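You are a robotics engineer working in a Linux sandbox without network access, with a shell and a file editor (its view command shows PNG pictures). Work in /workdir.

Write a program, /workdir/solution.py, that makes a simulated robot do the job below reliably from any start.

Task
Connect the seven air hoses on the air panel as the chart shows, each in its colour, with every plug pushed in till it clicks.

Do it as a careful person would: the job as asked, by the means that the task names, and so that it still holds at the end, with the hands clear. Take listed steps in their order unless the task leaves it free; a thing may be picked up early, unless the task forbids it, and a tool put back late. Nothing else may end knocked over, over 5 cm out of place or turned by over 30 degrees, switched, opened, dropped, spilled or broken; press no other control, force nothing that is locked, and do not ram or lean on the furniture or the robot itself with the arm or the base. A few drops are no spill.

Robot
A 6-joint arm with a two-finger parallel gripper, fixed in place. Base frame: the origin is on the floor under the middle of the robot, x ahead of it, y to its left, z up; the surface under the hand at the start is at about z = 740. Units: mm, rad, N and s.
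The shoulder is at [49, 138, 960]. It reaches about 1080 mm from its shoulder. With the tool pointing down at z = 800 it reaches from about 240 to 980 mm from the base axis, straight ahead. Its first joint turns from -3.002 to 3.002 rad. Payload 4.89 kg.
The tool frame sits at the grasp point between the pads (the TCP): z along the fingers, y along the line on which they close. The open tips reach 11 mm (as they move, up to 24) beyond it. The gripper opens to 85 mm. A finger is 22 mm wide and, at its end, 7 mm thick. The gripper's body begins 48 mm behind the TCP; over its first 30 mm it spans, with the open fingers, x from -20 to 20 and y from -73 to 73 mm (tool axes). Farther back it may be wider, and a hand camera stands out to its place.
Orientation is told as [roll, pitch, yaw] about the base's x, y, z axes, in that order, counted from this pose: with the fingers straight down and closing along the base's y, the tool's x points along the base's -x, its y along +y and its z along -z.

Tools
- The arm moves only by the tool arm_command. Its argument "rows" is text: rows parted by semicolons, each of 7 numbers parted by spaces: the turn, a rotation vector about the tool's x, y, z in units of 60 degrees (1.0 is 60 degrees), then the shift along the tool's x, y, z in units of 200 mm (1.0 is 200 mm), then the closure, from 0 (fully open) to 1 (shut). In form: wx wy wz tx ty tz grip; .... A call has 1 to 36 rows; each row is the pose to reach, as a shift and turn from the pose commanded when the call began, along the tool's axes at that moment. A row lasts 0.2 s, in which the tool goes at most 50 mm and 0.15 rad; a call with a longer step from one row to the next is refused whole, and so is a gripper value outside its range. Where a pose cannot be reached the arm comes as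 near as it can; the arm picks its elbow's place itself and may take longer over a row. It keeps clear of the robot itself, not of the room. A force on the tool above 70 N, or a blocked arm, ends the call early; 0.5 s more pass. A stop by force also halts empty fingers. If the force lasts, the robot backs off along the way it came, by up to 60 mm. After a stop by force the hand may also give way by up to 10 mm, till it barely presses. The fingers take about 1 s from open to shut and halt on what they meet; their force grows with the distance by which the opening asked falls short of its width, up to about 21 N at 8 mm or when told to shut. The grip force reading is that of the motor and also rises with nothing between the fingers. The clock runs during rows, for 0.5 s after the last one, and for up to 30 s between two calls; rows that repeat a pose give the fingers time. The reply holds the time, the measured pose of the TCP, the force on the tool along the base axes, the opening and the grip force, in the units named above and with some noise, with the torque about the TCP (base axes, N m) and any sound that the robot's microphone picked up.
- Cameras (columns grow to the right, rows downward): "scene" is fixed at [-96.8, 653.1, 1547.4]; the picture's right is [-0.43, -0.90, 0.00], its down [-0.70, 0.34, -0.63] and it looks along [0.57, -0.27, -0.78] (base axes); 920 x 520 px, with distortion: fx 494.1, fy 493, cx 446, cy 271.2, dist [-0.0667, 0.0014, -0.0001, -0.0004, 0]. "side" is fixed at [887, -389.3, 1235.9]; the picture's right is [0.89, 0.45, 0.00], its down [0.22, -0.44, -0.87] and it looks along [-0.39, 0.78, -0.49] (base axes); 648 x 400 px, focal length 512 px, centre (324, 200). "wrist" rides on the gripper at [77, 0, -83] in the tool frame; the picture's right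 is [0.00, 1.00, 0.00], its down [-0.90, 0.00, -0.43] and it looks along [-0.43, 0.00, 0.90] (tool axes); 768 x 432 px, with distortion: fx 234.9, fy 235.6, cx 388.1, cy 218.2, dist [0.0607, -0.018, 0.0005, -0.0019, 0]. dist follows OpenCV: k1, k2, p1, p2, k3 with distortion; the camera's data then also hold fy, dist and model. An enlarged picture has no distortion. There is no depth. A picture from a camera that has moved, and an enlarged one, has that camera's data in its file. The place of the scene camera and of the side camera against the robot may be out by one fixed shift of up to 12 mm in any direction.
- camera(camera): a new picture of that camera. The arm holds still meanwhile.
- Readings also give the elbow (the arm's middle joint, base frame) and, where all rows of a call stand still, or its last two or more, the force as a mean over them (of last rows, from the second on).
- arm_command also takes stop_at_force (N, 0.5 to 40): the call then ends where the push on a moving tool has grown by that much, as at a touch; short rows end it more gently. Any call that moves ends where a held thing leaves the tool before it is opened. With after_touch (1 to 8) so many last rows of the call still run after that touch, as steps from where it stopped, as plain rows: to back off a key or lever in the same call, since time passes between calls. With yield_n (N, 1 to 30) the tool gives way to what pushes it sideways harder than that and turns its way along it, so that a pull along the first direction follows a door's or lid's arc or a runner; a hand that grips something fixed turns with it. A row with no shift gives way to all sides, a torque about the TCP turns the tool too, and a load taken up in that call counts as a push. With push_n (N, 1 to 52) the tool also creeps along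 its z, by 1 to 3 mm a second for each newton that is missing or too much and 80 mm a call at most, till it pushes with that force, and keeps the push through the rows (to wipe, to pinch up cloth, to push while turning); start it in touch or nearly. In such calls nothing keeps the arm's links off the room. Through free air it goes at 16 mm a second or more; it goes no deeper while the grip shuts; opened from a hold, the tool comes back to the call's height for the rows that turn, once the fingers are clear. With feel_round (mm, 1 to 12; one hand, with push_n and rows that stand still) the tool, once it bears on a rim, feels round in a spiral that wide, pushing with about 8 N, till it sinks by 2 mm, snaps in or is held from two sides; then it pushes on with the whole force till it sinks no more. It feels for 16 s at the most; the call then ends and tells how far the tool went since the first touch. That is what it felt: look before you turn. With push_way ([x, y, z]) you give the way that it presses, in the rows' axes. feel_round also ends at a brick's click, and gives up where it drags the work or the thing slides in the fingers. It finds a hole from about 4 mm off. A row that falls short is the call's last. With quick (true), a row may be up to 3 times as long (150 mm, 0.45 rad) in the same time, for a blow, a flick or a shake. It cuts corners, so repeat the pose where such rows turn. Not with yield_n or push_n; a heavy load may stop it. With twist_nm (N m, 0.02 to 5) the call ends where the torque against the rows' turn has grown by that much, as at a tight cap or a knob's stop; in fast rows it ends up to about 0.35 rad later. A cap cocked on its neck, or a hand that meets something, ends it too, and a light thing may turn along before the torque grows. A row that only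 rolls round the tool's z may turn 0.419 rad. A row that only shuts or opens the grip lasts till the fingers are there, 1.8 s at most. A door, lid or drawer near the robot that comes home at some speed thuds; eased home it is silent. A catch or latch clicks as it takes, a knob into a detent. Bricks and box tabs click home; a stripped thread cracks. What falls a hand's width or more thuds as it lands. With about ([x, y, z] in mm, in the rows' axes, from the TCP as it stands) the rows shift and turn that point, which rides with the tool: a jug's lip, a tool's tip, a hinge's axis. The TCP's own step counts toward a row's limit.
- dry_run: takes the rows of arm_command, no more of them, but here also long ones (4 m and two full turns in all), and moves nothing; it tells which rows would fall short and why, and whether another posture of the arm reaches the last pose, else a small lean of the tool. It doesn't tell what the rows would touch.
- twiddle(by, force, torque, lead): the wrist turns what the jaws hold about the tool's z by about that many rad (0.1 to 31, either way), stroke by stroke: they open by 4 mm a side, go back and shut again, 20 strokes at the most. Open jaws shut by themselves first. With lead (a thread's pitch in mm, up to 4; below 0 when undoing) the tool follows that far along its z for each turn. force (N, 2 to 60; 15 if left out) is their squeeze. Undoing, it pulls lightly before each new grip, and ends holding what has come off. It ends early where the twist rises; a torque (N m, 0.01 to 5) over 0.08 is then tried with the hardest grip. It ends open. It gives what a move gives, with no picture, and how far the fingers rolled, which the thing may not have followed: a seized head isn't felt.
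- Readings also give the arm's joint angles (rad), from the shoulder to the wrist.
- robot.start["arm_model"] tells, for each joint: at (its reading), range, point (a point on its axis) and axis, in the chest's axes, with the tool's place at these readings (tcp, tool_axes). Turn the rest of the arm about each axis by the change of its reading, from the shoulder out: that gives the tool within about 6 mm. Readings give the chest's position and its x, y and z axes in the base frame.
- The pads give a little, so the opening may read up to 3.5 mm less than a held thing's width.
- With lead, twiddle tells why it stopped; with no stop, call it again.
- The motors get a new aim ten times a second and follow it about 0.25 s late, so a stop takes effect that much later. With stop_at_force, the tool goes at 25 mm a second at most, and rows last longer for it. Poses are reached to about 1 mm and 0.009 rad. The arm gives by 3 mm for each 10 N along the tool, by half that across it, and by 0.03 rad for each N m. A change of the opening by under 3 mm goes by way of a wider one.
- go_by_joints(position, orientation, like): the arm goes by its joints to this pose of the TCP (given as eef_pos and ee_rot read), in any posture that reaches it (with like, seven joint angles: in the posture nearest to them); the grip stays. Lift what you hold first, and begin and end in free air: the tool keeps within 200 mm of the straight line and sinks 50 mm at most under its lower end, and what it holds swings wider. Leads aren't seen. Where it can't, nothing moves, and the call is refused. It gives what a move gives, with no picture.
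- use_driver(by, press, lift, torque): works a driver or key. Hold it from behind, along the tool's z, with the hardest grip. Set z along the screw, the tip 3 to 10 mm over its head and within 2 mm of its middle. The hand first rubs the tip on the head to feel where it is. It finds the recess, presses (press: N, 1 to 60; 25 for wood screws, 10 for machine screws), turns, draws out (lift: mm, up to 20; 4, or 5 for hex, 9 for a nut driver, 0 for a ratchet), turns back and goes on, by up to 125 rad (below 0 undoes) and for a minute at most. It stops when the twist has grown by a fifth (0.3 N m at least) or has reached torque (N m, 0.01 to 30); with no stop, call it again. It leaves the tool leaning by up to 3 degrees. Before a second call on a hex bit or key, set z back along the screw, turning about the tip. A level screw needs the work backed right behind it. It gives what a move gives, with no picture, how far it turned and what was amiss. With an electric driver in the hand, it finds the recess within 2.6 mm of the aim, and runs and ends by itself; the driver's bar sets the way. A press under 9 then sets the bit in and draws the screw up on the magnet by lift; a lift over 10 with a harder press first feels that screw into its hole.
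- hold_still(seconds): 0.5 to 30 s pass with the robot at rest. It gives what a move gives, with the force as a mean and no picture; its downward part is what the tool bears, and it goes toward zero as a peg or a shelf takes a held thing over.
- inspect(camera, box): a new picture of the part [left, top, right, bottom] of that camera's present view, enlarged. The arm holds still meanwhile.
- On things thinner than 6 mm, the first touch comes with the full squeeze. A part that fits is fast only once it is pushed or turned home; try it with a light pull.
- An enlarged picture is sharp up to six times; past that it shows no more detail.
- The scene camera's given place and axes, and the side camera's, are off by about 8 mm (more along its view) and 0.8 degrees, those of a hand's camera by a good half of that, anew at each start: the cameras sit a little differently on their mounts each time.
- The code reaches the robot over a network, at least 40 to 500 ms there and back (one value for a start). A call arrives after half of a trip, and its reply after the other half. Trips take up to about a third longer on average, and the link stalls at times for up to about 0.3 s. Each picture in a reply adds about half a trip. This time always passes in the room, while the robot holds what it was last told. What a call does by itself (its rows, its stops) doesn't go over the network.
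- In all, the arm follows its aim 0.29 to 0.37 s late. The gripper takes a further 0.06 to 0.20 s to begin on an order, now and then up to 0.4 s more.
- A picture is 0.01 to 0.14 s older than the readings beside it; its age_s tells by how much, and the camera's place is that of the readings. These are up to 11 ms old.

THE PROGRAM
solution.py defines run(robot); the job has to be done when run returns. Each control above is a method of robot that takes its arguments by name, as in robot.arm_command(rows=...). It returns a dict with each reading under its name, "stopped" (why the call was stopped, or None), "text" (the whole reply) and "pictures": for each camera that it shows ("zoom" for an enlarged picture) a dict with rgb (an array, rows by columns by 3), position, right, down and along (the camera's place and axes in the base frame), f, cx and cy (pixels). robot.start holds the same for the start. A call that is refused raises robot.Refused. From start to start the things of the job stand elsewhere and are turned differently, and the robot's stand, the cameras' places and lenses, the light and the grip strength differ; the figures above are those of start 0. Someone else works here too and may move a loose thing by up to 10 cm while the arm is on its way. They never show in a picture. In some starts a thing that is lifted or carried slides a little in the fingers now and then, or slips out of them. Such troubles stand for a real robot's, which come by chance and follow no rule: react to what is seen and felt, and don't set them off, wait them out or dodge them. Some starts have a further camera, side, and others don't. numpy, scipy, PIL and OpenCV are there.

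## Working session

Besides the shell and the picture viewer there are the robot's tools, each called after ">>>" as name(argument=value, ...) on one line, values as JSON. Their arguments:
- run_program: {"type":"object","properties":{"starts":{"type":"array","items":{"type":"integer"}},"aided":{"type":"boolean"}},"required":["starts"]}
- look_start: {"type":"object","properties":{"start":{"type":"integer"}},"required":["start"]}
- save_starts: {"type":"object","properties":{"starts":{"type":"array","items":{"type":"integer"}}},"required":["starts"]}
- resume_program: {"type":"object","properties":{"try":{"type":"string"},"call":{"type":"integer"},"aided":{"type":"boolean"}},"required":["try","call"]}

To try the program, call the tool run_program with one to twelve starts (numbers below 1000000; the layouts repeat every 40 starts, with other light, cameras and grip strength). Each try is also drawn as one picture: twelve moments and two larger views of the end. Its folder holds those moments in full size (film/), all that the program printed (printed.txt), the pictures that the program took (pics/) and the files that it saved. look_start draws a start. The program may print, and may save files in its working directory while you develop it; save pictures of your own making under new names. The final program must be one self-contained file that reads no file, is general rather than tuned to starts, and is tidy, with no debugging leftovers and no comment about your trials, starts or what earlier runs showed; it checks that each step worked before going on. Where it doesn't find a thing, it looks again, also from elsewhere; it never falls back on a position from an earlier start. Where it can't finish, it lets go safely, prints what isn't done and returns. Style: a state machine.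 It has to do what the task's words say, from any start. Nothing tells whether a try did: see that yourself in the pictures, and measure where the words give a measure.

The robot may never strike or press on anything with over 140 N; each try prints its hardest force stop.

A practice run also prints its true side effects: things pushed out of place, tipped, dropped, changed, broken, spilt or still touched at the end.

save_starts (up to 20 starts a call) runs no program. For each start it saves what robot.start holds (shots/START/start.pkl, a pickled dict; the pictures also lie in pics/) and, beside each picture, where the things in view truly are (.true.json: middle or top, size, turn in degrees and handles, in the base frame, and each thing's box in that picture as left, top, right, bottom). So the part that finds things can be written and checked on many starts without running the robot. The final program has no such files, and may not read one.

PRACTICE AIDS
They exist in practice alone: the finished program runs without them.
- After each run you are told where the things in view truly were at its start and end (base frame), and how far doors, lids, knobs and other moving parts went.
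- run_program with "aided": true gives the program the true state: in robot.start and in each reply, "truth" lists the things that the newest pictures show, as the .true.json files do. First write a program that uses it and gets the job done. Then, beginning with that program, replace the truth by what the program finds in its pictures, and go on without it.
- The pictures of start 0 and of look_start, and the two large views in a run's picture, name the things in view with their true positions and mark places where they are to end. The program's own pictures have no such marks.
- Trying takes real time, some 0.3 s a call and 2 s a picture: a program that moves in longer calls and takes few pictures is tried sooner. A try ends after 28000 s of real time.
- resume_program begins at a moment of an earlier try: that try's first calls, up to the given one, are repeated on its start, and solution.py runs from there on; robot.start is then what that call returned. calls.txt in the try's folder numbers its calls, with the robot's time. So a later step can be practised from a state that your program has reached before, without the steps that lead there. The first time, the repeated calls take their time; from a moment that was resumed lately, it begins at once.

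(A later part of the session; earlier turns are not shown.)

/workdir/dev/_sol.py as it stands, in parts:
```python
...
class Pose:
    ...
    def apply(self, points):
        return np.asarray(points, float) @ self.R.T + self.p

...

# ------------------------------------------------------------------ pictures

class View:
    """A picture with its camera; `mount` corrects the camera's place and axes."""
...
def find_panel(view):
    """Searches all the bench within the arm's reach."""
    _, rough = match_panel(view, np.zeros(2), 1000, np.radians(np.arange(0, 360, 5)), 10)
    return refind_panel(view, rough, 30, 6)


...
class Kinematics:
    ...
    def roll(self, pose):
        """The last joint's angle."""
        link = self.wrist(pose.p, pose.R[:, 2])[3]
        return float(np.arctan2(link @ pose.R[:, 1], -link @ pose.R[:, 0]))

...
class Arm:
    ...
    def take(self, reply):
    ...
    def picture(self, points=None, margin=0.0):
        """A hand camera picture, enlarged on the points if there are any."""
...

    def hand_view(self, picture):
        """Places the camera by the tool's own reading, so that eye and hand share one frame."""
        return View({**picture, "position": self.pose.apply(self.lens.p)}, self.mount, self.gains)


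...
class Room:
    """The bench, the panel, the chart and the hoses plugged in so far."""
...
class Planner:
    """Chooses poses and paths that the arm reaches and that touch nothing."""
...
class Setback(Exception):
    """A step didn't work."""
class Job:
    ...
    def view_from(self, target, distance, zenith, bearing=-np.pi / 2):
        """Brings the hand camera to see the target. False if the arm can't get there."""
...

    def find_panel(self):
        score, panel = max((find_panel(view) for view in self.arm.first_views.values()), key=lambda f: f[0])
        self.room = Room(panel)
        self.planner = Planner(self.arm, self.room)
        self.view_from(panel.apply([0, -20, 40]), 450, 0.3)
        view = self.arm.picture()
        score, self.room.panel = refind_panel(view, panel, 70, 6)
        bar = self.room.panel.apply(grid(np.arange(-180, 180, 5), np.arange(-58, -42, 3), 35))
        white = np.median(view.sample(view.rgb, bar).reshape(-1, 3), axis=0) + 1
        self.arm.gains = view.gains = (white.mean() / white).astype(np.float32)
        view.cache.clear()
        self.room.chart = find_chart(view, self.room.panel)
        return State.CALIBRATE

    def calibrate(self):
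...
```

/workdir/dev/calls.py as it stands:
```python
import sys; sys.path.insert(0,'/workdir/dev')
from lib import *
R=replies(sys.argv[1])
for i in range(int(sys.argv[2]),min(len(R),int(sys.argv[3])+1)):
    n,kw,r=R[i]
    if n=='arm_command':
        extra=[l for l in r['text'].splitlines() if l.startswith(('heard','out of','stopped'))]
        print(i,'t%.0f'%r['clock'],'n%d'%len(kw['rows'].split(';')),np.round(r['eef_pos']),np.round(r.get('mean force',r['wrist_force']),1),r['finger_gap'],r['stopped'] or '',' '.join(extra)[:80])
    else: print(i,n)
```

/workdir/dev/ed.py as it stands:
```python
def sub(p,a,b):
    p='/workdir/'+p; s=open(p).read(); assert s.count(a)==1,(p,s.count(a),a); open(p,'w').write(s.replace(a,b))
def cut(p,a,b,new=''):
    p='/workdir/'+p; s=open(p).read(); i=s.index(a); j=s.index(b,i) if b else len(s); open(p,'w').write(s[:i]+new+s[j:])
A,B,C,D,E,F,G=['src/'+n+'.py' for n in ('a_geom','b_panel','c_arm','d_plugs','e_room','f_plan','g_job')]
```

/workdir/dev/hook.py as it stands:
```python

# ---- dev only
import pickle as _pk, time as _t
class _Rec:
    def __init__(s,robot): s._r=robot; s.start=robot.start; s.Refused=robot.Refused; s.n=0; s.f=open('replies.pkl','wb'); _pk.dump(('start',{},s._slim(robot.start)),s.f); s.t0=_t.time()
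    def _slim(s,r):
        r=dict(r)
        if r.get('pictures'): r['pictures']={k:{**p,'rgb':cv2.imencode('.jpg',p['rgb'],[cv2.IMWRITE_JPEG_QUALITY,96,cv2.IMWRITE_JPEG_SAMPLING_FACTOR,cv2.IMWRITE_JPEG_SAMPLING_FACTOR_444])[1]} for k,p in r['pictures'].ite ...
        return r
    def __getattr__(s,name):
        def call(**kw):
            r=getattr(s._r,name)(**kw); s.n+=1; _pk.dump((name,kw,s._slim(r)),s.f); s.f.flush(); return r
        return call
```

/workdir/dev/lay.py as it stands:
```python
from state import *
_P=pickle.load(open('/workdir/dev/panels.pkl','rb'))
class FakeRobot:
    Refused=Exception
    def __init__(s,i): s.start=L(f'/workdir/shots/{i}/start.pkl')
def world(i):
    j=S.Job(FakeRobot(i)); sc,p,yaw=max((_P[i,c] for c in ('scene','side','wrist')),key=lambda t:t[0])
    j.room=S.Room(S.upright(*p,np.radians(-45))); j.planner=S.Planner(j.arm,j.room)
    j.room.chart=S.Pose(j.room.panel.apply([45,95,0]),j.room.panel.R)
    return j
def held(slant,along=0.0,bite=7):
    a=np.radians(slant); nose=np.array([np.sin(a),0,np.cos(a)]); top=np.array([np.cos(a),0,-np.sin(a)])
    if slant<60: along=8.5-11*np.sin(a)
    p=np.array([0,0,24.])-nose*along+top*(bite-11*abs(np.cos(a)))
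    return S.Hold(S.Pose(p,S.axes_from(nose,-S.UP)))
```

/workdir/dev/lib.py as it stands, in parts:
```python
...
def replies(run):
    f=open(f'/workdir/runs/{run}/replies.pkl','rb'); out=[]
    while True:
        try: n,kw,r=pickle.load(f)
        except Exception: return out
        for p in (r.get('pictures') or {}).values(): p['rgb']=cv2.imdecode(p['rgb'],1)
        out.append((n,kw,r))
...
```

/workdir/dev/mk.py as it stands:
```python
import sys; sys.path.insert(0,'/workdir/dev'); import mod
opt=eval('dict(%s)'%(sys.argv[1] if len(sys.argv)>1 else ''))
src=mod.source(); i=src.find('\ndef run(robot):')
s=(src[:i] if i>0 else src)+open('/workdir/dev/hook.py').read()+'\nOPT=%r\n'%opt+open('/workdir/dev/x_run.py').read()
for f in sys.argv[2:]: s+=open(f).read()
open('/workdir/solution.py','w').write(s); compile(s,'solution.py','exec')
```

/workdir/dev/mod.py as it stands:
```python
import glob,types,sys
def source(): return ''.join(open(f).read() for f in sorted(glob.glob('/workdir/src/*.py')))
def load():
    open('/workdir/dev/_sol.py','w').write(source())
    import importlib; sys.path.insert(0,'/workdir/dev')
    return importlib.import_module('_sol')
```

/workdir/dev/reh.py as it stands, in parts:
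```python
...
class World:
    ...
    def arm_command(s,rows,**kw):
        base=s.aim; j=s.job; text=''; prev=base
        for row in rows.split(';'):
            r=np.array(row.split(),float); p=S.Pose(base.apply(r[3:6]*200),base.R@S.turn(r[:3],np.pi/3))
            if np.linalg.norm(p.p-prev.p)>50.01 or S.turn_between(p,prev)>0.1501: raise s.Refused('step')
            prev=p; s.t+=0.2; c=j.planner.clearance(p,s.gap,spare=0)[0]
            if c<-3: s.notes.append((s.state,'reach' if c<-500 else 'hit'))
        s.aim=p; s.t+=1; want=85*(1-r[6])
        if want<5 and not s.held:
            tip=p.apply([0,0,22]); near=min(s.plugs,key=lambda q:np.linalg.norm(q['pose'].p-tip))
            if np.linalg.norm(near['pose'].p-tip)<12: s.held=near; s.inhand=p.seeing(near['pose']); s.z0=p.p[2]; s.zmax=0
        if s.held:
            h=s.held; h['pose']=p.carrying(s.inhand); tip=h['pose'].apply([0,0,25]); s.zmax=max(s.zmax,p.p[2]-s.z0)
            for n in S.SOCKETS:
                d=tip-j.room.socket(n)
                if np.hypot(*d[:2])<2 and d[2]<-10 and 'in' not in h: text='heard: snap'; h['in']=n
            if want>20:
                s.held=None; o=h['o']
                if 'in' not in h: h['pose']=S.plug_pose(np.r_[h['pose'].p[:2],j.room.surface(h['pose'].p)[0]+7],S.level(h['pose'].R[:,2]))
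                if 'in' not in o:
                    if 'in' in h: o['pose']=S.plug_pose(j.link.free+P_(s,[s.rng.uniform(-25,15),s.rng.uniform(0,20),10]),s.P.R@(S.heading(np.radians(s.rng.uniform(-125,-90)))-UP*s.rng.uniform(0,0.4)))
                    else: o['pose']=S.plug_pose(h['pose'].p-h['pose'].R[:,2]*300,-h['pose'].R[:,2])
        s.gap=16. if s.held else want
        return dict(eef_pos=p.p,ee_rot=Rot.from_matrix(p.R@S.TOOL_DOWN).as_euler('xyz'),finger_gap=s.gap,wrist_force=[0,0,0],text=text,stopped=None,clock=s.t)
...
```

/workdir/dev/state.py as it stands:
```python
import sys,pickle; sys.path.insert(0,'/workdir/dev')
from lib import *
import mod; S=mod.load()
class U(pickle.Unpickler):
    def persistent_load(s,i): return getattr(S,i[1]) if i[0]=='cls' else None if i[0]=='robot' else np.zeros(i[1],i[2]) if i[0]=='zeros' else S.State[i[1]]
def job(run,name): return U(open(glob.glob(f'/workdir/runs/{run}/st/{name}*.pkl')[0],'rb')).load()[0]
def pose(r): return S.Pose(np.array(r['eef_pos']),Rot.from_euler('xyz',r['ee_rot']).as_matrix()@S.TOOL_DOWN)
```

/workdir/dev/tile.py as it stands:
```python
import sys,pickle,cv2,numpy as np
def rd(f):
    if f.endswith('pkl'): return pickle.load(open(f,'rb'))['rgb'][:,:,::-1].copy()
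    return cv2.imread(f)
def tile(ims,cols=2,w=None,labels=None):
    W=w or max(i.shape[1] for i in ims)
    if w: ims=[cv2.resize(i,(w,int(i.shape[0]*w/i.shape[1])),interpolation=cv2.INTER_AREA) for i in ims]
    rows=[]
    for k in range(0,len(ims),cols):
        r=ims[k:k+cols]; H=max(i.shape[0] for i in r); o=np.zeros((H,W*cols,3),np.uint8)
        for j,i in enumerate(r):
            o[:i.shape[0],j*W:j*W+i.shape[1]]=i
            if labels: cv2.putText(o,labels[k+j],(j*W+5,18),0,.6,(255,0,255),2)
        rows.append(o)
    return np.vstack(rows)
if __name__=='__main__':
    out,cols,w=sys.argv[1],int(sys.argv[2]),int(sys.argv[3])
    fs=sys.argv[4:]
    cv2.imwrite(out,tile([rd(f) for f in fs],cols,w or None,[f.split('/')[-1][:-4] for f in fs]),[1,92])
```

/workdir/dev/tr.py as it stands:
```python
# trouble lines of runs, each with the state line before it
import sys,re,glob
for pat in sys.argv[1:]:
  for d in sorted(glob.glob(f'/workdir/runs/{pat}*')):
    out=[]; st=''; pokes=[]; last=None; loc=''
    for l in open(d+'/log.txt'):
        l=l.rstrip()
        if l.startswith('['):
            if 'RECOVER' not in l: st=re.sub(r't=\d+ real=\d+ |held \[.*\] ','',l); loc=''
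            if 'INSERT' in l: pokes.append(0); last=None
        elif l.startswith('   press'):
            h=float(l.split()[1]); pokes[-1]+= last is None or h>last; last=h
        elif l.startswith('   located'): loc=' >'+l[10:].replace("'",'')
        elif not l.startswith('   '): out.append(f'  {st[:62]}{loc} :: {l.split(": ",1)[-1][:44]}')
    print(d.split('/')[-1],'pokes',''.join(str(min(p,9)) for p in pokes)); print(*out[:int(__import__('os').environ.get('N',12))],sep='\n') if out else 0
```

```bash
cd /workdir; dev/py - <<'EOF'
from state import *
import os,time
for run in sorted(os.listdir('/workdir/runs')):
    if run[:3] not in ('019','021'): continue
    R=replies(run); j=job(run,sorted(os.listdir(f'/workdir/runs/{run}/st'))[0][:-4]); true=j.room.panel
    i=next(i for i,r in enumerate(R) if r[0]=='camera')
    j.arm.take(R[i][2]); j.arm.mount=np.zeros(6); j.arm.gains=None
    v=j.arm.hand_view(R[i][2]['pictures']['wrist'])
    s,p=S.find_panel(v)
    # false scores: picture with the panel out of view is imitated by a mirrored picture
    v2=j.arm.hand_view({**R[i][2]['pictures']['wrist'],'rgb':R[i][2]['pictures']['wrist']['rgb'][:,::-1].copy()})
    v3=j.arm.hand_view({**R[i][2]['pictures']['wrist'],'rgb':np.roll(R[i][2]['pictures']['wrist']['rgb'],380,1)})
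    print(run,'%.2f'%s,(p.p-true.p).round(),'%.1f'%np.degrees(p.yaw-true.yaw),'mirror %.2f rolled %.2f'%(S.find_panel(v2)[0],S.find_panel(v3)[0]))
EOF
```

```text
Traceback (most recent call last):
  File "<stdin>", line 7, in <module>
  File "/workdir/dev/_sol.py", line 402, in take
    self.pose = Pose(np.array(reply["eef_pos"], float),
                              ~~~~~^^^^^^^^^^^
KeyError: 'eef_pos'
```

```bash
cd /workdir; dev/py - <<'EOF'
from state import *
import os,time
for run in sorted(os.listdir('/workdir/runs')):
    if run[:3] not in ('019','021'): continue
    R=replies(run); j=job(run,sorted(os.listdir(f'/workdir/runs/{run}/st'))[0][:-4]); true=j.room.panel
    i=next(i for i,r in enumerate(R) if r[0]=='camera')
    j.arm.take(R[i-1][2]); j.arm.mount=np.zeros(6); j.arm.gains=None
    v=j.arm.hand_view(R[i][2]['pictures']['wrist'])
    s,p=S.find_panel(v)
    v2=j.arm.hand_view({**R[i][2]['pictures']['wrist'],'rgb':R[i][2]['pictures']['wrist']['rgb'][:,::-1].copy()})
    v3=j.arm.hand_view({**R[i][2]['pictures']['wrist'],'rgb':np.roll(R[i][2]['pictures']['wrist']['rgb'],380,1)})
    print(run,'%.2f'%s,(p.p-true.p).round(),'%.1f'%np.degrees(p.yaw-true.yaw),'mirror %.2f rolled %.2f'%(S.find_panel(v2)[0],S.find_panel(v3)[0]))
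EOF
```

```text
Traceback (most recent call last):
  File "<stdin>", line 7, in <module>
  File "/workdir/dev/_sol.py", line 408, in take
    self.popped |= "pop" in heard
    ^^^^^^^^^^^
AttributeError: 'Arm' object has no attribute 'popped'
```

```bash
cd /workdir; dev/py - <<'EOF'
from state import *
import os,time
for run in sorted(os.listdir('/workdir/runs')):
    if run[:3] not in ('019','021'): continue
    R=replies(run); j=job(run,sorted(os.listdir(f'/workdir/runs/{run}/st'))[0][:-4]); true=j.room.panel
    i=next(i for i,r in enumerate(R) if r[0]=='camera'); j.arm.popped=False
    j.arm.take(R[i-1][2]); j.arm.mount=np.zeros(6); j.arm.gains=None
    v=j.arm.hand_view(R[i][2]['pictures']['wrist'])
    s,p=S.find_panel(v)
    v2=j.arm.hand_view({**R[i][2]['pictures']['wrist'],'rgb':R[i][2]['pictures']['wrist']['rgb'][:,::-1].copy()})
    v3=j.arm.hand_view({**R[i][2]['pictures']['wrist'],'rgb':np.roll(R[i][2]['pictures']['wrist']['rgb'],380,1)})
    print(run,'%.2f'%s,(p.p-true.p).round(),'%.1f'%np.degrees(p.yaw-true.yaw),'mirror %.2f rolled %.2f'%(S.find_panel(v2)[0],S.find_panel(v3)[0]))
EOF
```

```text
019_start49 0.75 [-1.  1. -1.] 0.0 mirror 0.64 rolled 0.29
019_start56 0.70 [ 4.  5. -1.] -0.8 mirror 0.60 rolled 0.35
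019_start64 0.75 [ 7. -3. -1.] 0.8 mirror 0.63 rolled 0.39
019_start69 0.71 [ 5.  1. -1.] -0.1 mirror 0.61 rolled 0.33
021_start104 0.75 [-0. -4. -1.] -0.8 mirror 0.64 rolled 0.39
021_start41 0.68 [ 4.  4. -1.] -0.2 mirror 0.59 rolled 0.34
021_start43 0.74 [-1. -1. -0.] 0.0 mirror 0.61 rolled 0.36
021_start45 0.65 [ 6. -2. -0.] 0.9 mirror 0.56 rolled 0.34
021_start62 0.67 [ 7.  4. -1.] 0.2 mirror 0.59 rolled 0.35
021_start63 0.70 [ 2.  4. -0.] -0.0 mirror 0.59 rolled 0.34
021_start68 0.70 [10.  0. -1.] 0.0 mirror 0.60 rolled 0.33
021_start77 0.75 [ 3. -5. -1.] -0.8 mirror 0.65 rolled 0.40
```

```bash
cd /workdir; dev/py - <<'EOF'
from ed import *
cut(G,'''    def find_panel(self):''','''        bar = self.room.panel.apply''','''    def find_panel(self):
        """Finds the panel roughly in what the cameras show, and makes sure of it from above."""
        views = self.arm.all_views() if self.setbacks else self.arm.first_views.values()
        for _, guess in sorted(map(find_panel, views), key=lambda found: -found[0]):
            self.room = Room(guess)
            self.planner = Planner(self.arm, self.room)
            self.view_from(guess.apply([0, -20, 40]), 450, 0.3, self.bearing)
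            view = self.arm.picture()
            score, self.room.panel = find_panel(view)
            if score > 0.5:
                break
        else:
            raise Setback("the panel was not found")
''')
sub(C,'''    def hand_view(self, picture):''','''    def all_views(self):
        """A new picture from each camera."""
        return [View(self.robot.camera(camera=name)["pictures"][name]) for name in self.first_views]

    def hand_view(self, picture):''')
EOF
cat dev/reh.sh; nproc; timeout 560 dev/reh.sh 2 0.5 2>&1 | cut -c1-150 | grep -v " 14 .*moves0 \[\]$"
```

```text
#!/bin/bash
export OMP_NUM_THREADS=1 OPENBLAS_NUM_THREADS=1
cd /workdir; timeout 500 dev/py dev/reh.py 0 20 $1 $2 > /tmp/r1.txt 2>&1 & sleep 1; timeout 500 dev/py dev/reh.py 20 40 $1 $2 > /tmp/r2.txt 2>&1; wait; cat /tmp/r1.txt /tmp/r2.txt > /tmp/r.txt; echo clean: $(grep -c ' 14 t.*\[\]$' /tmp/r.txt); grep -v ' 14 t.*\[\]$' /tmp/r.txt | cut -c1-250
2
clean: 35
5 [-317. -724.] 12 t1511 cpu74 moves2 [] GRASP: the fingers missed the plug   ^ GRASP1 [323. -30.  27.] GRASP: the fingers missed the plug   ^ GRASP1 
18 [-217. -729.] 12 t1438 cpu46 moves2 [] GRASP: the fingers missed the plug   ^ GRASP4 [-298.  148.   28.] GRASP: the fingers missed the plug   ^ GRA
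24 [-302. -752.] 12 t1463 cpu47 moves3 [] GRASP: the fingers missed the plug   ^ GRASP1 [353. -43.  29.] GRASP: the fingers missed the plug   ^ GRASP1
32 [-391. -675.] 12 t1474 cpu65 moves2 [] GRASP: the fingers missed the plug   ^ GRASP1 [280.  -6.  26.] GRASP: the fingers missed the plug   ^ GRASP1
35 [-385. -696.] 12 t1482 cpu65 moves3 [] GRASP: the fingers missed the plug   ^ GRASP4 [-305.  134.   26.] GRASP: the fingers missed the plug   ^ GRA
```

```bash
cd /workdir; grep -n "all_views\|FIRM_BITE" src/*.py; grep -c "inject" solution.py; (timeout 250 dev/py dev/reh.py 24 25 2 0.5 2>&1 | cut -c1-110 | grep -n -A14 "^SEARCH1" | head -60)
```

```text
src/c_arm.py:203:    def all_views(self):
src/f_plan.py:16:FIRM_BITE = 5.0
src/f_plan.py:194:        for bite in np.arange(10, FIRM_BITE - 0.1 if abs(slant) < STEEPEST_PLUGGING else 0.9, -0.5):
src/g_job.py:170:        views = self.arm.all_views() if self.setbacks else self.arm.first_views.values()
src/g_job.py:308:        self.side = self.planner.lean(hold, self.target)[1] if grasp.plugs_in and bite > FIRM_BITE - 1.2 else None
4
92:SEARCH1 [-120. -299.  150.]
93-SIGHT1 [ 301. -163.  282.]
94-MEASURE1 [295. -69. 157.]
95-GRASP1 [300. -43. 128.]
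96-GRASP: the fingers missed the plug
97-  ^ GRASP1 [353. -43.  29.]
98-RECOVER1 [353. -43.  29.]
99:SEARCH1 [335. -45.  71.]
100-SIGHT1 [-539. -157.  287.]
101-MEASURE1 [295. -69. 157.]
102-GRASP1 [300. -43. 128.]
103-GRASP: the fingers missed the plug
104-  ^ GRASP1 [353. -43.  29.]
105-RECOVER1 [353. -43.  29.]
106:SEARCH1 [335. -45.  71.]
107-SIGHT1 [-471. -177.  272.]
108-MEASURE1 [346. -82. 141.]
109-GRASP1 [303. -46. 128.]
110-GRASP: the fingers missed the plug
111-  ^ GRASP1 [353. -43.  29.]
112-RECOVER1 [353. -43.  29.]
113:SEARCH1 [335. -45.  71.]
114-SIGHT1 [-558. -108.  295.]
115-MEASURE1 [260. -59. 157.]
116-GRASP1 [334. -49. 128.]
117-GRASP: the fingers missed the plug
118-  ^ GRASP1 [353. -43.  29.]
119-RECOVER1 [353. -43.  29.]
120:SEARCH1 [335. -45.  71.]
121-SIGHT1 [-470. -111.  287.]
122-MEASURE1 [320. -30. 157.]
123-GRASP1 [290.   0. 119.]
124-GRASP: the hand can't get at the plug
125-  ^ GRASP1 [290.   0. 119.]
126-RECOVER1 [290.   0. 119.]
127:SEARCH1 [264.  -8. 155.]
128-SIGHT1 [-647. -131.  272.]
129-MEASURE1 [270. -22. 166.]
130-GRASP1 [319. -52. 128.]
131-GRASP: the fingers missed the plug
132-  ^ GRASP1 [353. -43.  29.]
133-RECOVER1 [353. -43.  29.]
134:SEARCH1 [335. -45.  71.]
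135-SIGHT1 [-539. -113.  295.]
136-MEASURE1 [315. -30. 157.]
137-GRASP1 [320.  -4. 128.]
138-GRASP: the hand can't get at the plug
139-  ^ GRASP1 [320.  -4. 128.]
140-RECOVER1 [320.  -4. 128.]
141:SEARCH1 [305. -17. 169.]
142-SIGHT1 [-539. -157.  287.]
143-MEASURE1 [295. -69. 157.]
144-GRASP1 [300. -43. 128.]
145-GRASP: the fingers missed the plug
146-  ^ GRASP1 [353. -43.  29.]
147-RECOVER1 [353. -43.  29.]
148:SEARCH1 [335. -45.  71.]
149-NEXT_HOSE1 [335. -45.  71.]
150-SIGHT3 [335. -45.  71.]
151-MEASURE3 [ -35. -299.  160.]
```

```bash
cd /workdir; dev/py - <<'EOF'
from ed import *
sub('dev/reh.py',"""            if np.linalg.norm(near['pose'].p-tip)<12: s.held=near;""","""            s.byhose=np.linalg.norm(near['pose'].p-tip)>=12
            if s.byhose: near=j.seen and min(s.plugs,key=lambda q:np.linalg.norm(q['pose'].p-j.seen.plug.p)); s.notes.append(('hose',j.target))
            if True: s.held=near;""")
sub('dev/reh.py',"s.gap=16. if s.held else want","s.gap=(3.5 if s.byhose else 16.) if s.held else want")
EOF
for i in 5 18 24 32 35; do timeout 200 dev/py dev/reh.py $i $((i+1)) 2 0.5 2>&1 | grep -v "^[A-Z_]*[0-9None]* \[" | tr '\n' ' ' | cut -c1-260; echo; done
```

```text
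5 [-317. -724.] 14 t846 cpu15 moves3 [('hose', '1')] 

18 [-217. -729.] 14 t867 cpu15 moves4 [('hose', '4')] 

24 [-302. -752.] 14 t883 cpu14 moves4 [('hose', '1')] 

32 [-391. -675.] 14 t841 cpu14 moves3 [('hose', '1')] 

35 [-385. -696.] 14 t891 cpu18 moves4 [('hose', '4')] 
```

```bash
cd /workdir; python3 dev/mk.py "watch=('RECOVER','FINISH'),cams=('side','scene'),trouble=10,real=2600"; grep -n "^OPT" solution.py
```

```text
1756:OPT={'watch': ('RECOVER', 'FINISH'), 'cams': ('side', 'scene'), 'trouble': 10, 'real': 2600}
```

>>> run_program(starts=[82,84,86,87,90,91,92,93])

```text
start 82: the program ran to its end; ended at 895 s after 457 calls; force stops 0; side effects: none; picture: runs/024_start82/film.png
truly, at the start (base frame, mm): blue air hose middle [343.0, 687.0, 744.0]; blue hose plug middle [362.0, 591.0, 747.0], turned 119.0 degrees; blue hose plug middle [402.0, 609.0, 747.0], turned 113.0 degrees; yellow air hose middle [856.0, 96.0, 744.0]; yellow hose plug middle [765.0, 131.0, 747.0], turned 153.0 degrees; yellow hose plug middle [789.0, 168.0, 747.0], turned 142.0 degrees; blue air hose middle [795.0, 3.0, 744.0]; blue hose plug middle [708.0, 49.0, 747.0], turned 143.0 degrees; blue hose plug middle [737.0, 83.0, 747.0], turned 140.0 degrees; yellow air hose middle [232.0, 513.0, 744.0]; yellow hose plug middle [276.0, 424.0, 747.0], turned 137.0 degrees; yellow hose plug middle [310.0, 451.0, 747.0], turned 122.0 degrees; yellow air hose middle [478.0, 742.0, 744.0]; yellow hose plug middle [533.0, 660.0, 747.0], turned 145.0 degrees; yellow hose plug middle [563.0, 692.0, 747.0], turned 130.0 degrees; blue air hose middle [911.0, 179.0, 744.0]
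truly, at the end (base frame, mm): blue air hose middle [672.0, 292.0, 875.0]; blue hose plug middle [676.0, 368.0, 802.0], turned 126.0 degrees; blue hose plug middle [614.0, 280.0, 797.0], turned -136.0 degrees; yellow air hose middle [516.0, 442.0, 876.0]; yellow hose plug middle [580.0, 464.0, 801.0], turned -55.0 degrees; yellow hose plug middle [509.0, 385.0, 797.0], turned -15.0 degrees; blue air hose middle [520.0, 433.0, 882.0]; blue hose plug middle [435.0, 460.0, 798.0], turned 12.0 degrees; blue hose plug middle [604.0, 440.0, 800.0], turned -55.0 degrees; yellow air hose middle [616.0, 324.0, 876.0]; yellow hose plug middle [641.0, 253.0, 797.0], turned -135.0 degrees; yellow hose plug middle [652.0, 392.0, 801.0], turned 126.0 degrees; yellow air hose middle [552.0, 403.0, 883.0]; yellow hose plug middle [628.0, 416.0, 801.0], turned 126.0 degrees; yellow hose plug middle [464.0, 430.0, 797.0], turned 168.0 degrees; blue air hose middle [563.0, 400.0, 882.0]
plugged 1234567ABCDEFG clock 894.9 real 859

start 84: the program ran to its end; ended at 750 s after 418 calls; force stops 0; side effects: none; picture: runs/024_start84/film.png
truly, at the start (base frame, mm): blue air hose middle [387.0, 584.0, 744.0]; blue hose plug middle [451.0, 510.0, 747.0], turned 148.0 degrees; blue hose plug middle [477.0, 545.0, 747.0], turned 143.0 degrees; yellow air hose middle [852.0, 11.0, 744.0]; yellow hose plug middle [786.0, 83.0, 747.0], turned 126.0 degrees; yellow hose plug middle [824.0, 105.0, 747.0], turned 115.0 degrees; blue air hose middle [809.0, -41.0, 744.0]; blue hose plug middle [721.0, 2.0, 747.0], turned 144.0 degrees; blue hose plug middle [749.0, 36.0, 747.0], turned 142.0 degrees; yellow air hose middle [266.0, 431.0, 744.0]; yellow hose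 plug middle [343.0, 361.0, 747.0], turned 150.0 degrees; yellow hose plug middle [354.0, 404.0, 747.0], turned 88.0 degrees; yellow air hose middle [499.0, 664.0, 744.0]; yellow hose plug middle [540.0, 574.0, 747.0], turned 136.0 degrees; yellow hose plug middle [574.0, 601.0, 747.0], turned 121.0 degrees; blue air hose middle [1011.0, 98.0, 744.0]
truly, at the end (base frame, mm): blue air hose middle [745.0, 228.0, 878.0]; blue hose plug middle [747.0, 297.0, 802.0], turned 126.0 degrees; blue hose plug middle [684.0, 210.0, 797.0], turned -124.0 degrees; yellow air hose middle [635.0, 323.0, 879.0]; yellow hose plug middle [580.0, 314.0, 797.0], turned 37.0 degrees; yellow hose plug middle [650.0, 393.0, 801.0], turned -55.0 degrees; blue air hose middle [593.0, 357.0, 877.0]; blue hose plug middle [505.0, 389.0, 797.0], turned 39.0 degrees; blue hose plug middle [674.0, 369.0, 802.0], turned -55.0 degrees; yellow air hose middle [613.0, 346.0, 884.0]; yellow hose plug middle [535.0, 359.0, 797.0], turned 17.0 degrees; yellow hose plug middle [698.0, 346.0, 801.0], turned 125.0 degrees; yellow air hose middle [745.0, 235.0, 875.0]; yellow hose plug middle [723.0, 321.0, 801.0], turned 126.0 degrees; yellow hose plug middle [711.0, 183.0, 797.0], turned -137.0 degrees; blue air hose middle [626.0, 322.0, 880.0]
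plugged 1234567ABCDEFG clock 750.2 real 790

start 86: the program ran to its end; ended at 840 s after 455 calls; force stops 0; side effects: none; picture: runs/024_start86/film.png
truly, at the start (base frame, mm): blue air hose middle [438.0, 757.0, 744.0]; blue hose plug middle [492.0, 675.0, 747.0], turned 141.0 degrees; blue hose plug middle [523.0, 707.0, 747.0], turned 136.0 degrees; yellow air hose middle [912.0, 183.0, 744.0]; yellow hose plug middle [839.0, 249.0, 747.0], turned 132.0 degrees; yellow hose plug middle [875.0, 274.0, 747.0], turned 121.0 degrees; blue air hose middle [769.0, 97.0, 743.0]; blue hose plug middle [723.0, 184.0, 747.0], turned 105.0 degrees; blue hose plug middle [765.0, 195.0, 747.0], turned 52.0 degrees; yellow air hose middle [293.0, 632.0, 744.0]; yellow hose plug middle [351.0, 552.0, 747.0], turned 148.0 degrees; yellow hose plug middle [380.0, 586.0, 747.0], turned 132.0 degrees; yellow air hose middle [601.0, 828.0, 744.0]; yellow hose plug middle [601.0, 729.0, 747.0], turned 112.0 degrees; yellow hose plug middle [644.0, 739.0, 747.0], turned 96.0 degrees; blue air hose middle [986.0, 248.0, 744.0]
truly, at the end (base frame, mm): blue air hose middle [782.0, 403.0, 876.0]; blue hose plug middle [782.0, 474.0, 801.0], turned 126.0 degrees; blue hose plug middle [720.0, 386.0, 798.0], turned -136.0 degrees; yellow air hose middle [616.0, 555.0, 864.0]; yellow hose plug middle [686.0, 570.0, 801.0], turned -45.0 degrees; yellow hose plug middle [615.0, 491.0, 798.0], turned -15.0 degrees; blue air hose middle [633.0, 533.0, 875.0]; blue hose plug middle [541.0, 566.0, 798.0], turned 35.0 degrees; blue hose plug middle [710.0, 546.0, 801.0], turned -55.0 degrees; yellow air hose middle [764.0, 418.0, 885.0]; yellow hose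 plug middle [747.0, 359.0, 797.0], turned 77.0 degrees; yellow hose plug middle [758.0, 497.0, 802.0], turned 125.0 degrees; yellow air hose middle [658.0, 512.0, 884.0]; yellow hose plug middle [734.0, 522.0, 801.0], turned 126.0 degrees; yellow hose plug middle [570.0, 536.0, 797.0], turned -135.0 degrees; blue air hose middle [676.0, 504.0, 876.0]
plugged 1234567ABCDEFG clock 839.7 real 845

start 87: the program ran to its end; ended at 1198 s after 571 calls; force stops 0; side effects: ap yellow hose4 a on the floor; ap yellow hose4 b on the floor; picture: runs/024_start87/film.png
truly, at the start (base frame, mm): blue air hose middle [381.0, 602.0, 745.0]; blue hose plug middle [433.0, 519.0, 747.0], turned -180.0 degrees; blue hose plug middle [464.0, 550.0, 747.0], turned -95.0 degrees; yellow air hose middle [884.0, 99.0, 744.0]; yellow hose plug middle [786.0, 101.0, 747.0], turned 172.0 degrees; yellow hose plug middle [797.0, 144.0, 747.0], turned 161.0 degrees; blue air hose middle [827.0, 0.0, 744.0]; blue hose plug middle [729.0, 2.0, 747.0], turned 170.0 degrees; blue hose plug middle [740.0, 45.0, 747.0], turned 167.0 degrees; yellow air hose middle [221.0, 461.0, 744.0]; yellow hose plug middle [292.0, 392.0, 747.0], turned 158.0 degrees; yellow hose plug middle [315.0, 429.0, 747.0], turned 142.0 degrees; yellow air hose middle [407.0, 649.0, 745.0]; yellow hose plug middle [497.0, 608.0, 747.0], turned -161.0 degrees; yellow hose plug middle [504.0, 650.0, 747.0], turned 123.0 degrees; blue air hose middle [933.0, 160.0, 744.0]
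truly, at the end (base frame, mm): blue air hose middle [708.0, 258.0, 876.0]; blue hose plug middle [711.0, 332.0, 802.0], turned 126.0 degrees; blue hose plug middle [649.0, 245.0, 797.0], turned -132.0 degrees; yellow air hose middle [583.0, 375.0, 884.0]; yellow hose plug middle [499.0, 395.0, 797.0], turned -6.0 degrees; yellow hose plug middle [663.0, 381.0, 802.0], turned -54.0 degrees; blue air hose middle [559.0, 391.0, 875.0]; blue hose plug middle [470.0, 425.0, 797.0], turned 43.0 degrees; blue hose plug middle [639.0, 405.0, 801.0], turned -55.0 degrees; yellow air hose middle [689.0, 277.0, 887.0]; yellow hose plug middle [676.0, 218.0, 798.0], turned 38.0 degrees; yellow hose plug middle [687.0, 357.0, 802.0], turned 126.0 degrees; yellow air hose middle [213.0, 292.0, 6.0]; yellow hose plug middle [228.0, 388.0, 7.0], turned 66.0 degrees; yellow hose plug middle [247.0, 380.0, 7.0], turned 122.0 degrees; blue air hose middle [604.0, 356.0, 880.0]
plugged 134567ABDEFG clock 1196.3 real 1045

start 90: the program ran to its end; ended at 908 s after 464 calls; force stops 0; side effects: none; picture: runs/024_start90/film.png
truly, at the start (base frame, mm): blue air hose middle [467.0, 578.0, 744.0]; blue hose plug middle [529.0, 502.0, 747.0], turned 147.0 degrees; blue hose plug middle [556.0, 537.0, 747.0], turned 142.0 degrees; yellow air hose middle [991.0, 25.0, 744.0]; yellow hose plug middle [898.0, 55.0, 747.0], turned 156.0 degrees; yellow hose plug middle [920.0, 93.0, 747.0], turned 145.0 degrees; blue air hose middle [809.0, -100.0, 742.0]; blue hose plug middle [777.0, -7.0, 747.0], turned 95.0 degrees; blue hose plug middle [821.0, -2.0, 747.0], turned 20.0 degrees; yellow air hose middle [339.0, 429.0, 744.0]; yellow hose plug middle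 [405.0, 355.0, 747.0], turned 153.0 degrees; yellow hose plug middle [430.0, 391.0, 747.0], turned 138.0 degrees; yellow air hose middle [567.0, 634.0, 744.0]; yellow hose plug middle [612.0, 547.0, 747.0], turned 139.0 degrees; yellow hose plug middle [646.0, 575.0, 747.0], turned 123.0 degrees; blue air hose middle [1041.0, 133.0, 744.0]
truly, at the end (base frame, mm): blue air hose middle [820.0, 228.0, 875.0]; blue hose plug middle [818.0, 297.0, 801.0], turned 125.0 degrees; blue hose plug middle [755.0, 209.0, 798.0], turned -129.0 degrees; yellow air hose middle [721.0, 313.0, 857.0]; yellow hose plug middle [650.0, 314.0, 797.0], turned 37.0 degrees; yellow hose plug middle [721.0, 393.0, 801.0], turned -54.0 degrees; blue air hose middle [663.0, 348.0, 872.0]; blue hose plug middle [575.0, 389.0, 797.0], turned 50.0 degrees; blue hose plug middle [745.0, 369.0, 802.0], turned -51.0 degrees; yellow air hose middle [682.0, 334.0, 880.0]; yellow hose plug middle [605.0, 359.0, 797.0], turned 35.0 degrees; yellow hose plug middle [769.0, 345.0, 801.0], turned 126.0 degrees; yellow air hose middle [820.0, 238.0, 874.0]; yellow hose plug middle [794.0, 321.0, 801.0], turned 125.0 degrees; yellow hose plug middle [782.0, 183.0, 797.0], turned -75.0 degrees; blue air hose middle [663.0, 330.0, 853.0]
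plugged 1234567ABCDEFG clock 907.5 real 908

start 91: the program ran to its end; ended at 827 s after 458 calls; force stops 0; side effects: none; picture: runs/024_start91/film.png
truly, at the start (base frame, mm): blue air hose middle [475.0, 616.0, 744.0]; blue hose plug middle [499.0, 523.0, 747.0], turned 101.0 degrees; blue hose plug middle [539.0, 539.0, 747.0], turned -61.0 degrees; yellow air hose middle [972.0, 86.0, 744.0]; yellow hose plug middle [882.0, 106.0, 747.0], turned 116.0 degrees; yellow hose plug middle [893.0, 152.0, 747.0], turned 145.0 degrees; blue air hose middle [832.0, -38.0, 744.0]; blue hose plug middle [783.0, 47.0, 747.0], turned 111.0 degrees; blue hose plug middle [825.0, 60.0, 747.0], turned 108.0 degrees; yellow air hose middle [314.0, 514.0, 744.0]; yellow hose plug middle [351.0, 422.0, 747.0], turned 134.0 degrees; yellow hose plug middle [387.0, 448.0, 747.0], turned 118.0 degrees; yellow air hose middle [511.0, 621.0, 746.0]; yellow hose plug middle [612.0, 581.0, 747.0], turned -144.0 degrees; yellow hose plug middle [600.0, 648.0, 747.0], turned -52.0 degrees; blue air hose middle [986.0, 111.0, 748.0]
truly, at the end (base frame, mm): blue air hose middle [784.0, 263.0, 874.0]; blue hose plug middle [782.0, 333.0, 801.0], turned 126.0 degrees; blue hose plug middle [720.0, 245.0, 797.0], turned -75.0 degrees; yellow air hose middle [685.0, 354.0, 853.0]; yellow hose plug middle [686.0, 429.0, 801.0], turned -54.0 degrees; yellow hose plug middle [615.0, 349.0, 797.0], turned -102.0 degrees; blue air hose middle [628.0, 385.0, 872.0]; blue hose plug middle [541.0, 425.0, 797.0], turned 30.0 degrees; blue hose plug middle [710.0, 404.0, 801.0], turned -55.0 degrees; yellow air hose middle [645.0, 387.0, 882.0]; yellow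 hose plug middle [570.0, 395.0, 798.0], turned 34.0 degrees; yellow hose plug middle [734.0, 380.0, 801.0], turned 126.0 degrees; yellow air hose middle [784.0, 272.0, 872.0]; yellow hose plug middle [758.0, 357.0, 801.0], turned 66.0 degrees; yellow hose plug middle [747.0, 218.0, 797.0], turned -102.0 degrees; blue air hose middle [699.0, 359.0, 858.0]
plugged 1234567ABCDEFG clock 826.6 real 859

start 92: the program ran to its end; ended at 918 s after 464 calls; force stops 0; side effects: none; picture: runs/024_start92/film.png
truly, at the start (base frame, mm): blue air hose middle [387.0, 598.0, 744.0]; blue hose plug middle [445.0, 518.0, 747.0], turned 144.0 degrees; blue hose plug middle [474.0, 551.0, 747.0], turned 138.0 degrees; yellow air hose middle [894.0, 70.0, 744.0]; yellow hose plug middle [804.0, 109.0, 747.0], turned 150.0 degrees; yellow hose plug middle [830.0, 144.0, 747.0], turned 140.0 degrees; blue air hose middle [826.0, 2.0, 744.0]; blue hose plug middle [743.0, 55.0, 747.0], turned 138.0 degrees; blue hose plug middle [774.0, 85.0, 747.0], turned 135.0 degrees; yellow air hose middle [240.0, 477.0, 744.0]; yellow hose plug middle [303.0, 401.0, 747.0], turned 151.0 degrees; yellow hose plug middle [330.0, 436.0, 747.0], turned 136.0 degrees; yellow air hose middle [441.0, 663.0, 744.0]; yellow hose plug middle [493.0, 579.0, 747.0], turned 143.0 degrees; yellow hose plug middle [524.0, 610.0, 747.0], turned 129.0 degrees; blue air hose middle [925.0, 166.0, 744.0]
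truly, at the end (base frame, mm): blue air hose middle [715.0, 262.0, 872.0]; blue hose plug middle [711.0, 333.0, 802.0], turned 125.0 degrees; blue hose plug middle [649.0, 245.0, 797.0], turned -105.0 degrees; yellow air hose middle [615.0, 348.0, 858.0]; yellow hose plug middle [545.0, 349.0, 797.0], turned 37.0 degrees; yellow hose plug middle [615.0, 428.0, 802.0], turned -54.0 degrees; blue air hose middle [557.0, 380.0, 869.0]; blue hose plug middle [470.0, 424.0, 797.0], turned 19.0 degrees; blue hose plug middle [639.0, 404.0, 801.0], turned -55.0 degrees; yellow air hose middle [577.0, 366.0, 879.0]; yellow hose plug middle [500.0, 395.0, 797.0], turned 21.0 degrees; yellow hose plug middle [663.0, 381.0, 801.0], turned 126.0 degrees; yellow air hose middle [717.0, 271.0, 870.0]; yellow hose plug middle [687.0, 357.0, 801.0], turned 126.0 degrees; yellow hose plug middle [676.0, 218.0, 797.0], turned -102.0 degrees; blue air hose middle [562.0, 362.0, 862.0]
plugged 1234567ABCDEFG clock 917.6 real 895

start 93: the program ran to its end; ended at 793 s after 420 calls; force stops 0; side effects: none; picture: runs/024_start93/film.png
truly, at the start (base frame, mm): blue air hose middle [344.0, 695.0, 744.0]; blue hose plug middle [406.0, 620.0, 747.0], turned 147.0 degrees; blue hose plug middle [433.0, 654.0, 747.0], turned 142.0 degrees; yellow air hose middle [830.0, 160.0, 744.0]; yellow hose plug middle [753.0, 220.0, 747.0], turned 135.0 degrees; yellow hose plug middle [787.0, 248.0, 747.0], turned 125.0 degrees; blue air hose middle [734.0, 53.0, 744.0]; blue hose plug middle [659.0, 117.0, 747.0], turned 130.0 degrees; blue hose plug middle [694.0, 143.0, 747.0], turned 128.0 degrees; yellow air hose middle [179.0, 605.0, 744.0]; yellow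 hose plug middle [236.0, 524.0, 747.0], turned 146.0 degrees; yellow hose plug middle [265.0, 557.0, 747.0], turned 131.0 degrees; yellow air hose middle [397.0, 789.0, 744.0]; yellow hose plug middle [457.0, 711.0, 747.0], turned 149.0 degrees; yellow hose plug middle [485.0, 745.0, 747.0], turned 133.0 degrees; blue air hose middle [890.0, 254.0, 744.0]
truly, at the end (base frame, mm): blue air hose middle [669.0, 366.0, 877.0]; blue hose plug middle [614.0, 351.0, 798.0], turned 45.0 degrees; blue hose plug middle [676.0, 438.0, 801.0], turned 125.0 degrees; yellow air hose middle [573.0, 460.0, 870.0]; yellow hose plug middle [509.0, 455.0, 797.0], turned 45.0 degrees; yellow hose plug middle [580.0, 535.0, 802.0], turned -55.0 degrees; blue air hose middle [570.0, 466.0, 884.0]; blue hose plug middle [575.0, 391.0, 797.0], turned 37.0 degrees; blue hose plug middle [556.0, 558.0, 801.0], turned -56.0 degrees; yellow air hose middle [543.0, 490.0, 882.0]; yellow hose plug middle [464.0, 501.0, 797.0], turned 18.0 degrees; yellow hose plug middle [628.0, 486.0, 801.0], turned 125.0 degrees; yellow air hose middle [674.0, 378.0, 876.0]; yellow hose plug middle [652.0, 462.0, 802.0], turned 126.0 degrees; yellow hose plug middle [640.0, 324.0, 797.0], turned -124.0 degrees; blue air hose middle [517.0, 517.0, 880.0]
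plugged 1234567ABCDEFG clock 792.5 real 795
```

```bash
cd /workdir; python3 dev/tr.py 024 | cut -c1-190; grep -v "press\|check" runs/024_start87/log.txt | grep -n -A32 "SEARCH 2C" | head -50 | cut -c1-150; ls runs/024_start87/*.jpg | head
```

```text
024_start82 pokes 11111111111111
024_start84 pokes 11111111111111
024_start86 pokes 11111111111111
024_start87 pokes 111111111111
  [112] MOVE_HOSE 5F slant 90 gap 14.3 :: the fingers have lost their hold
  [213] SIGHT 4B :: the plug is not where it was expected
  [304] SEARCH 2C :: no loose yellow plug was found
  [320] SEARCH 2C :: no loose yellow plug was found
  [336] SEARCH 2C :: no loose yellow plug was found
  [352] SEARCH 2C :: no loose yellow plug was found
  [368] SEARCH 2C :: no loose yellow plug was found
  [384] SEARCH 2C :: no loose yellow plug was found
  [400] SEARCH 2C :: no loose yellow plug was found
  [416] SEARCH 2C :: no loose yellow plug was found
  [554] SEARCH 2C :: no loose yellow plug was found
  [554] SEARCH 2C :: dev stop
024_start90 pokes 11112211112212
024_start91 pokes 11111111111111
024_start92 pokes 14121111114121
024_start93 pokes 11111111112211
136:[304] t=617 real=639 SEARCH 2C 
137-SEARCH: no loose yellow plug was found
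138-[318] t=652 real=664 RECOVER 2C 
139:[320] t=652 real=666 SEARCH 2C 
140-SEARCH: no loose yellow plug was found
141-[334] t=690 real=691 RECOVER 2C 
142:[336] t=690 real=694 SEARCH 2C 
143-SEARCH: no loose yellow plug was found
144-[350] t=727 real=717 RECOVER 2C 
145:[352] t=727 real=720 SEARCH 2C 
146-SEARCH: no loose yellow plug was found
147-[366] t=764 real=742 RECOVER 2C 
148:[368] t=764 real=744 SEARCH 2C 
149-SEARCH: no loose yellow plug was found
150-[382] t=802 real=767 RECOVER 2C 
151:[384] t=802 real=769 SEARCH 2C 
152-SEARCH: no loose yellow plug was found
153-[398] t=840 real=791 RECOVER 2C 
154:[400] t=840 real=793 SEARCH 2C 
155-SEARCH: no loose yellow plug was found
156-[414] t=877 real=814 RECOVER 2C 
157:[416] t=877 real=816 SEARCH 2C 
158-SEARCH: no loose yellow plug was found
159-[430] t=915 real=837 RECOVER 2C 
160:[432] t=915 real=838 SEARCH 2C 
161-[432] t=915 real=838 NEXT_HOSE 2C 
162-[432] t=915 real=838 SEARCH 1D 
163-[436] t=926 real=845 SIGHT 1D 
164-[438] t=930 real=848 MEASURE 1D 
165-   located ('(252.0 17.1 6.2) yaw 177 pitch 0', np.float64(1.0))
166-[440] t=934 real=851 GRASP 1D (252.0 17.1 6.2) yaw 177 pitch 0 m1.00
167-   located ('(251.4 17.1 7.0) yaw 177 pitch -0', np.float64(1.0))
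168-   grasp gap 32 bite 6.0 crowding 0.00 overhang 0.0 cost 1.6 False
169-   bite 5.2 [ 0.1  0.2 -0.4]
170-[447] t=944 real=857 MOVE_HOSE 1D held [ 1.94  0.   18.15] slant 90 gap 15.9
171-[454] t=971 real=882 SIGHT 1D 
172-[457] t=977 real=888 MEASURE 1D 
173-   located ('(-301.0 -169.2 6.8) yaw 77 pitch 1', np.float64(0.93))
174-[459] t=981 real=891 GRASP 1D (-301.0 -169.2 6.8) yaw 77 pitch 1 m0.93
175-   located ('(-300.9 -168.9 7.0) yaw 77 pitch -0', np.float64(0.88))
176-   grasp gap 32 bite 6.0 crowding 0.00 overhang 0.0 cost 1.6 True
177-   bite 6.5 [ 0.7 -0.2 -0.7]
178-[466] t=994 real=897 CARRY 1D held [-1.27  0.   24.01] slant 45 gap 14.0
179-[470] t=1015 real=918 INSERT 1D held [-1.27  0.   24.01] slant 45 gap 14.0
180-[477] t=1024 real=925 RELEASE 1D held [-1.27  0.   24.01] slant 45 gap 14.0
181-[480] t=1029 real=928 NOTE_END 1D 
182-   free [-114. -228.   12.]
183-[483] t=1036 real=932 NEXT_HOSE 1D 
184-[483] t=1036 real=932 SIGHT 3A 
185-[485] t=1039 real=934 MEASURE 3A 
runs/024_start87/w113_RECOVER_side.jpg
runs/024_start87/w114_RECOVER_scene.jpg
runs/024_start87/w218_RECOVER_side.jpg
runs/024_start87/w219_RECOVER_scene.jpg
runs/024_start87/w318_RECOVER_side.jpg
runs/024_start87/w319_RECOVER_scene.jpg
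runs/024_start87/w334_RECOVER_side.jpg
runs/024_start87/w335_RECOVER_scene.jpg
runs/024_start87/w350_RECOVER_side.jpg
runs/024_start87/w351_RECOVER_scene.jpg
```

```bash
cd /workdir; grep -v "press\|check" runs/024_start87/log.txt | sed -n '/SEARCH 5F/,/SEARCH 6E\|SIGHT 6E/p' | head -30 | cut -c1-150; python3 dev/calls.py 024_start87 112 114 | cut -c1-220; python3 dev/tile.py view/a.jpg 2 700 runs/024_start87/w113_RECOVER_side.jpg runs/024_start87/w114_RECOVER_scene.jpg runs/024_start87/pics/000_scene.png runs/024_start87/pics/000_side.png; ls runs/024_start87/film runs/024_start87/pics | head -20
```

```text
[98] t=195 real=224 SEARCH 5F 
[100] t=199 real=228 SIGHT 5F 
[102] t=202 real=232 MEASURE 5F 
   located ('(-300.8 46.7 7.0) yaw 62 pitch 1', np.float64(0.89))
[104] t=206 real=236 GRASP 5F (-300.8 46.7 7.0) yaw 62 pitch 1 m0.89
   located ('(-300.8 46.9 7.0) yaw 62 pitch -0', np.float64(0.91))
   grasp gap 24 bite 5.5 crowding 0.05 overhang 0.0 cost 5.4 False
   bite 0.2 [1.4 1.3 5.2]
[112] t=221 real=253 MOVE_HOSE 5F held [ 2.46  0.   23.05] slant 90 gap 14.3
MOVE_HOSE: the fingers have lost their hold
[113] t=222 real=255 RECOVER 5F held [ 2.46  0.   23.05] slant 90 gap 0.0
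[118] t=228 real=262 SEARCH 5F 
[121] t=236 real=268 SIGHT 5F 
[123] t=239 real=271 MEASURE 5F 
   located ('(-281.6 -212.8 7.0) yaw 14 pitch 1', np.float64(1.0))
[125] t=244 real=274 GRASP 5F (-281.6 -212.8 7.0) yaw 14 pitch 1 m1.00
   located ('(-282.0 -212.3 7.0) yaw 14 pitch -0', np.float64(0.92))
   grasp gap 32 bite 6.0 crowding 0.00 overhang 0.0 cost 1.6 True
   bite 6.1 [0.3 0.5 0.3]
[132] t=255 real=283 CARRY 5F held [-1.81  0.   24.67] slant 45 gap 15.9
[136] t=274 real=310 INSERT 5F held [-1.81  0.   24.67] slant 45 gap 15.9
[143] t=284 real=321 RELEASE 5F held [-1.81  0.   24.67] slant 45 gap 15.9
   free [  16. -240.    0.]
[146] t=289 real=325 NEXT_HOSE 5F 
[146] t=289 real=325 SIGHT 5F 
[149] t=296 real=330 MEASURE 5F 
   located ('(48.5 -219.3 9.3) yaw -116 pitch 15', np.float64(0.93))
[151] t=300 real=334 GRASP 5F (48.5 -219.3 9.3) yaw -116 pitch 15 m0.93
   located ('(48.7 -220.1 10.7) yaw -115 pitch 16', np.float64(0.91))
   grasp gap 32 bite 5.0 crowding 0.00 overhang 0.0 cost 6.8 True
112 t221 n2 [481. 626. 770.] [0.6 0.6 6. ] 14.3  
113 t222 n17 [480. 626. 797.] [-0.3 -1.   2.1] 0.0 stopped in row 4: the held thing left the tool; the commanded pose is now the measured one stopped in row 4: the held thing left the tool; the commanded pose is now the 
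114 inspect
runs/024_start87/film:
00_0s.png
01_40s.png
02_82s.png
03_122s.png
04_178s.png
05_268s.png
06_417s.png
07_585s.png
08_765s.png
09_897s.png
10_1047s.png
11_1198s.png

runs/024_start87/pics:
000_scene.json
000_scene.png
000_side.json
000_side.png
000_wrist.json
```

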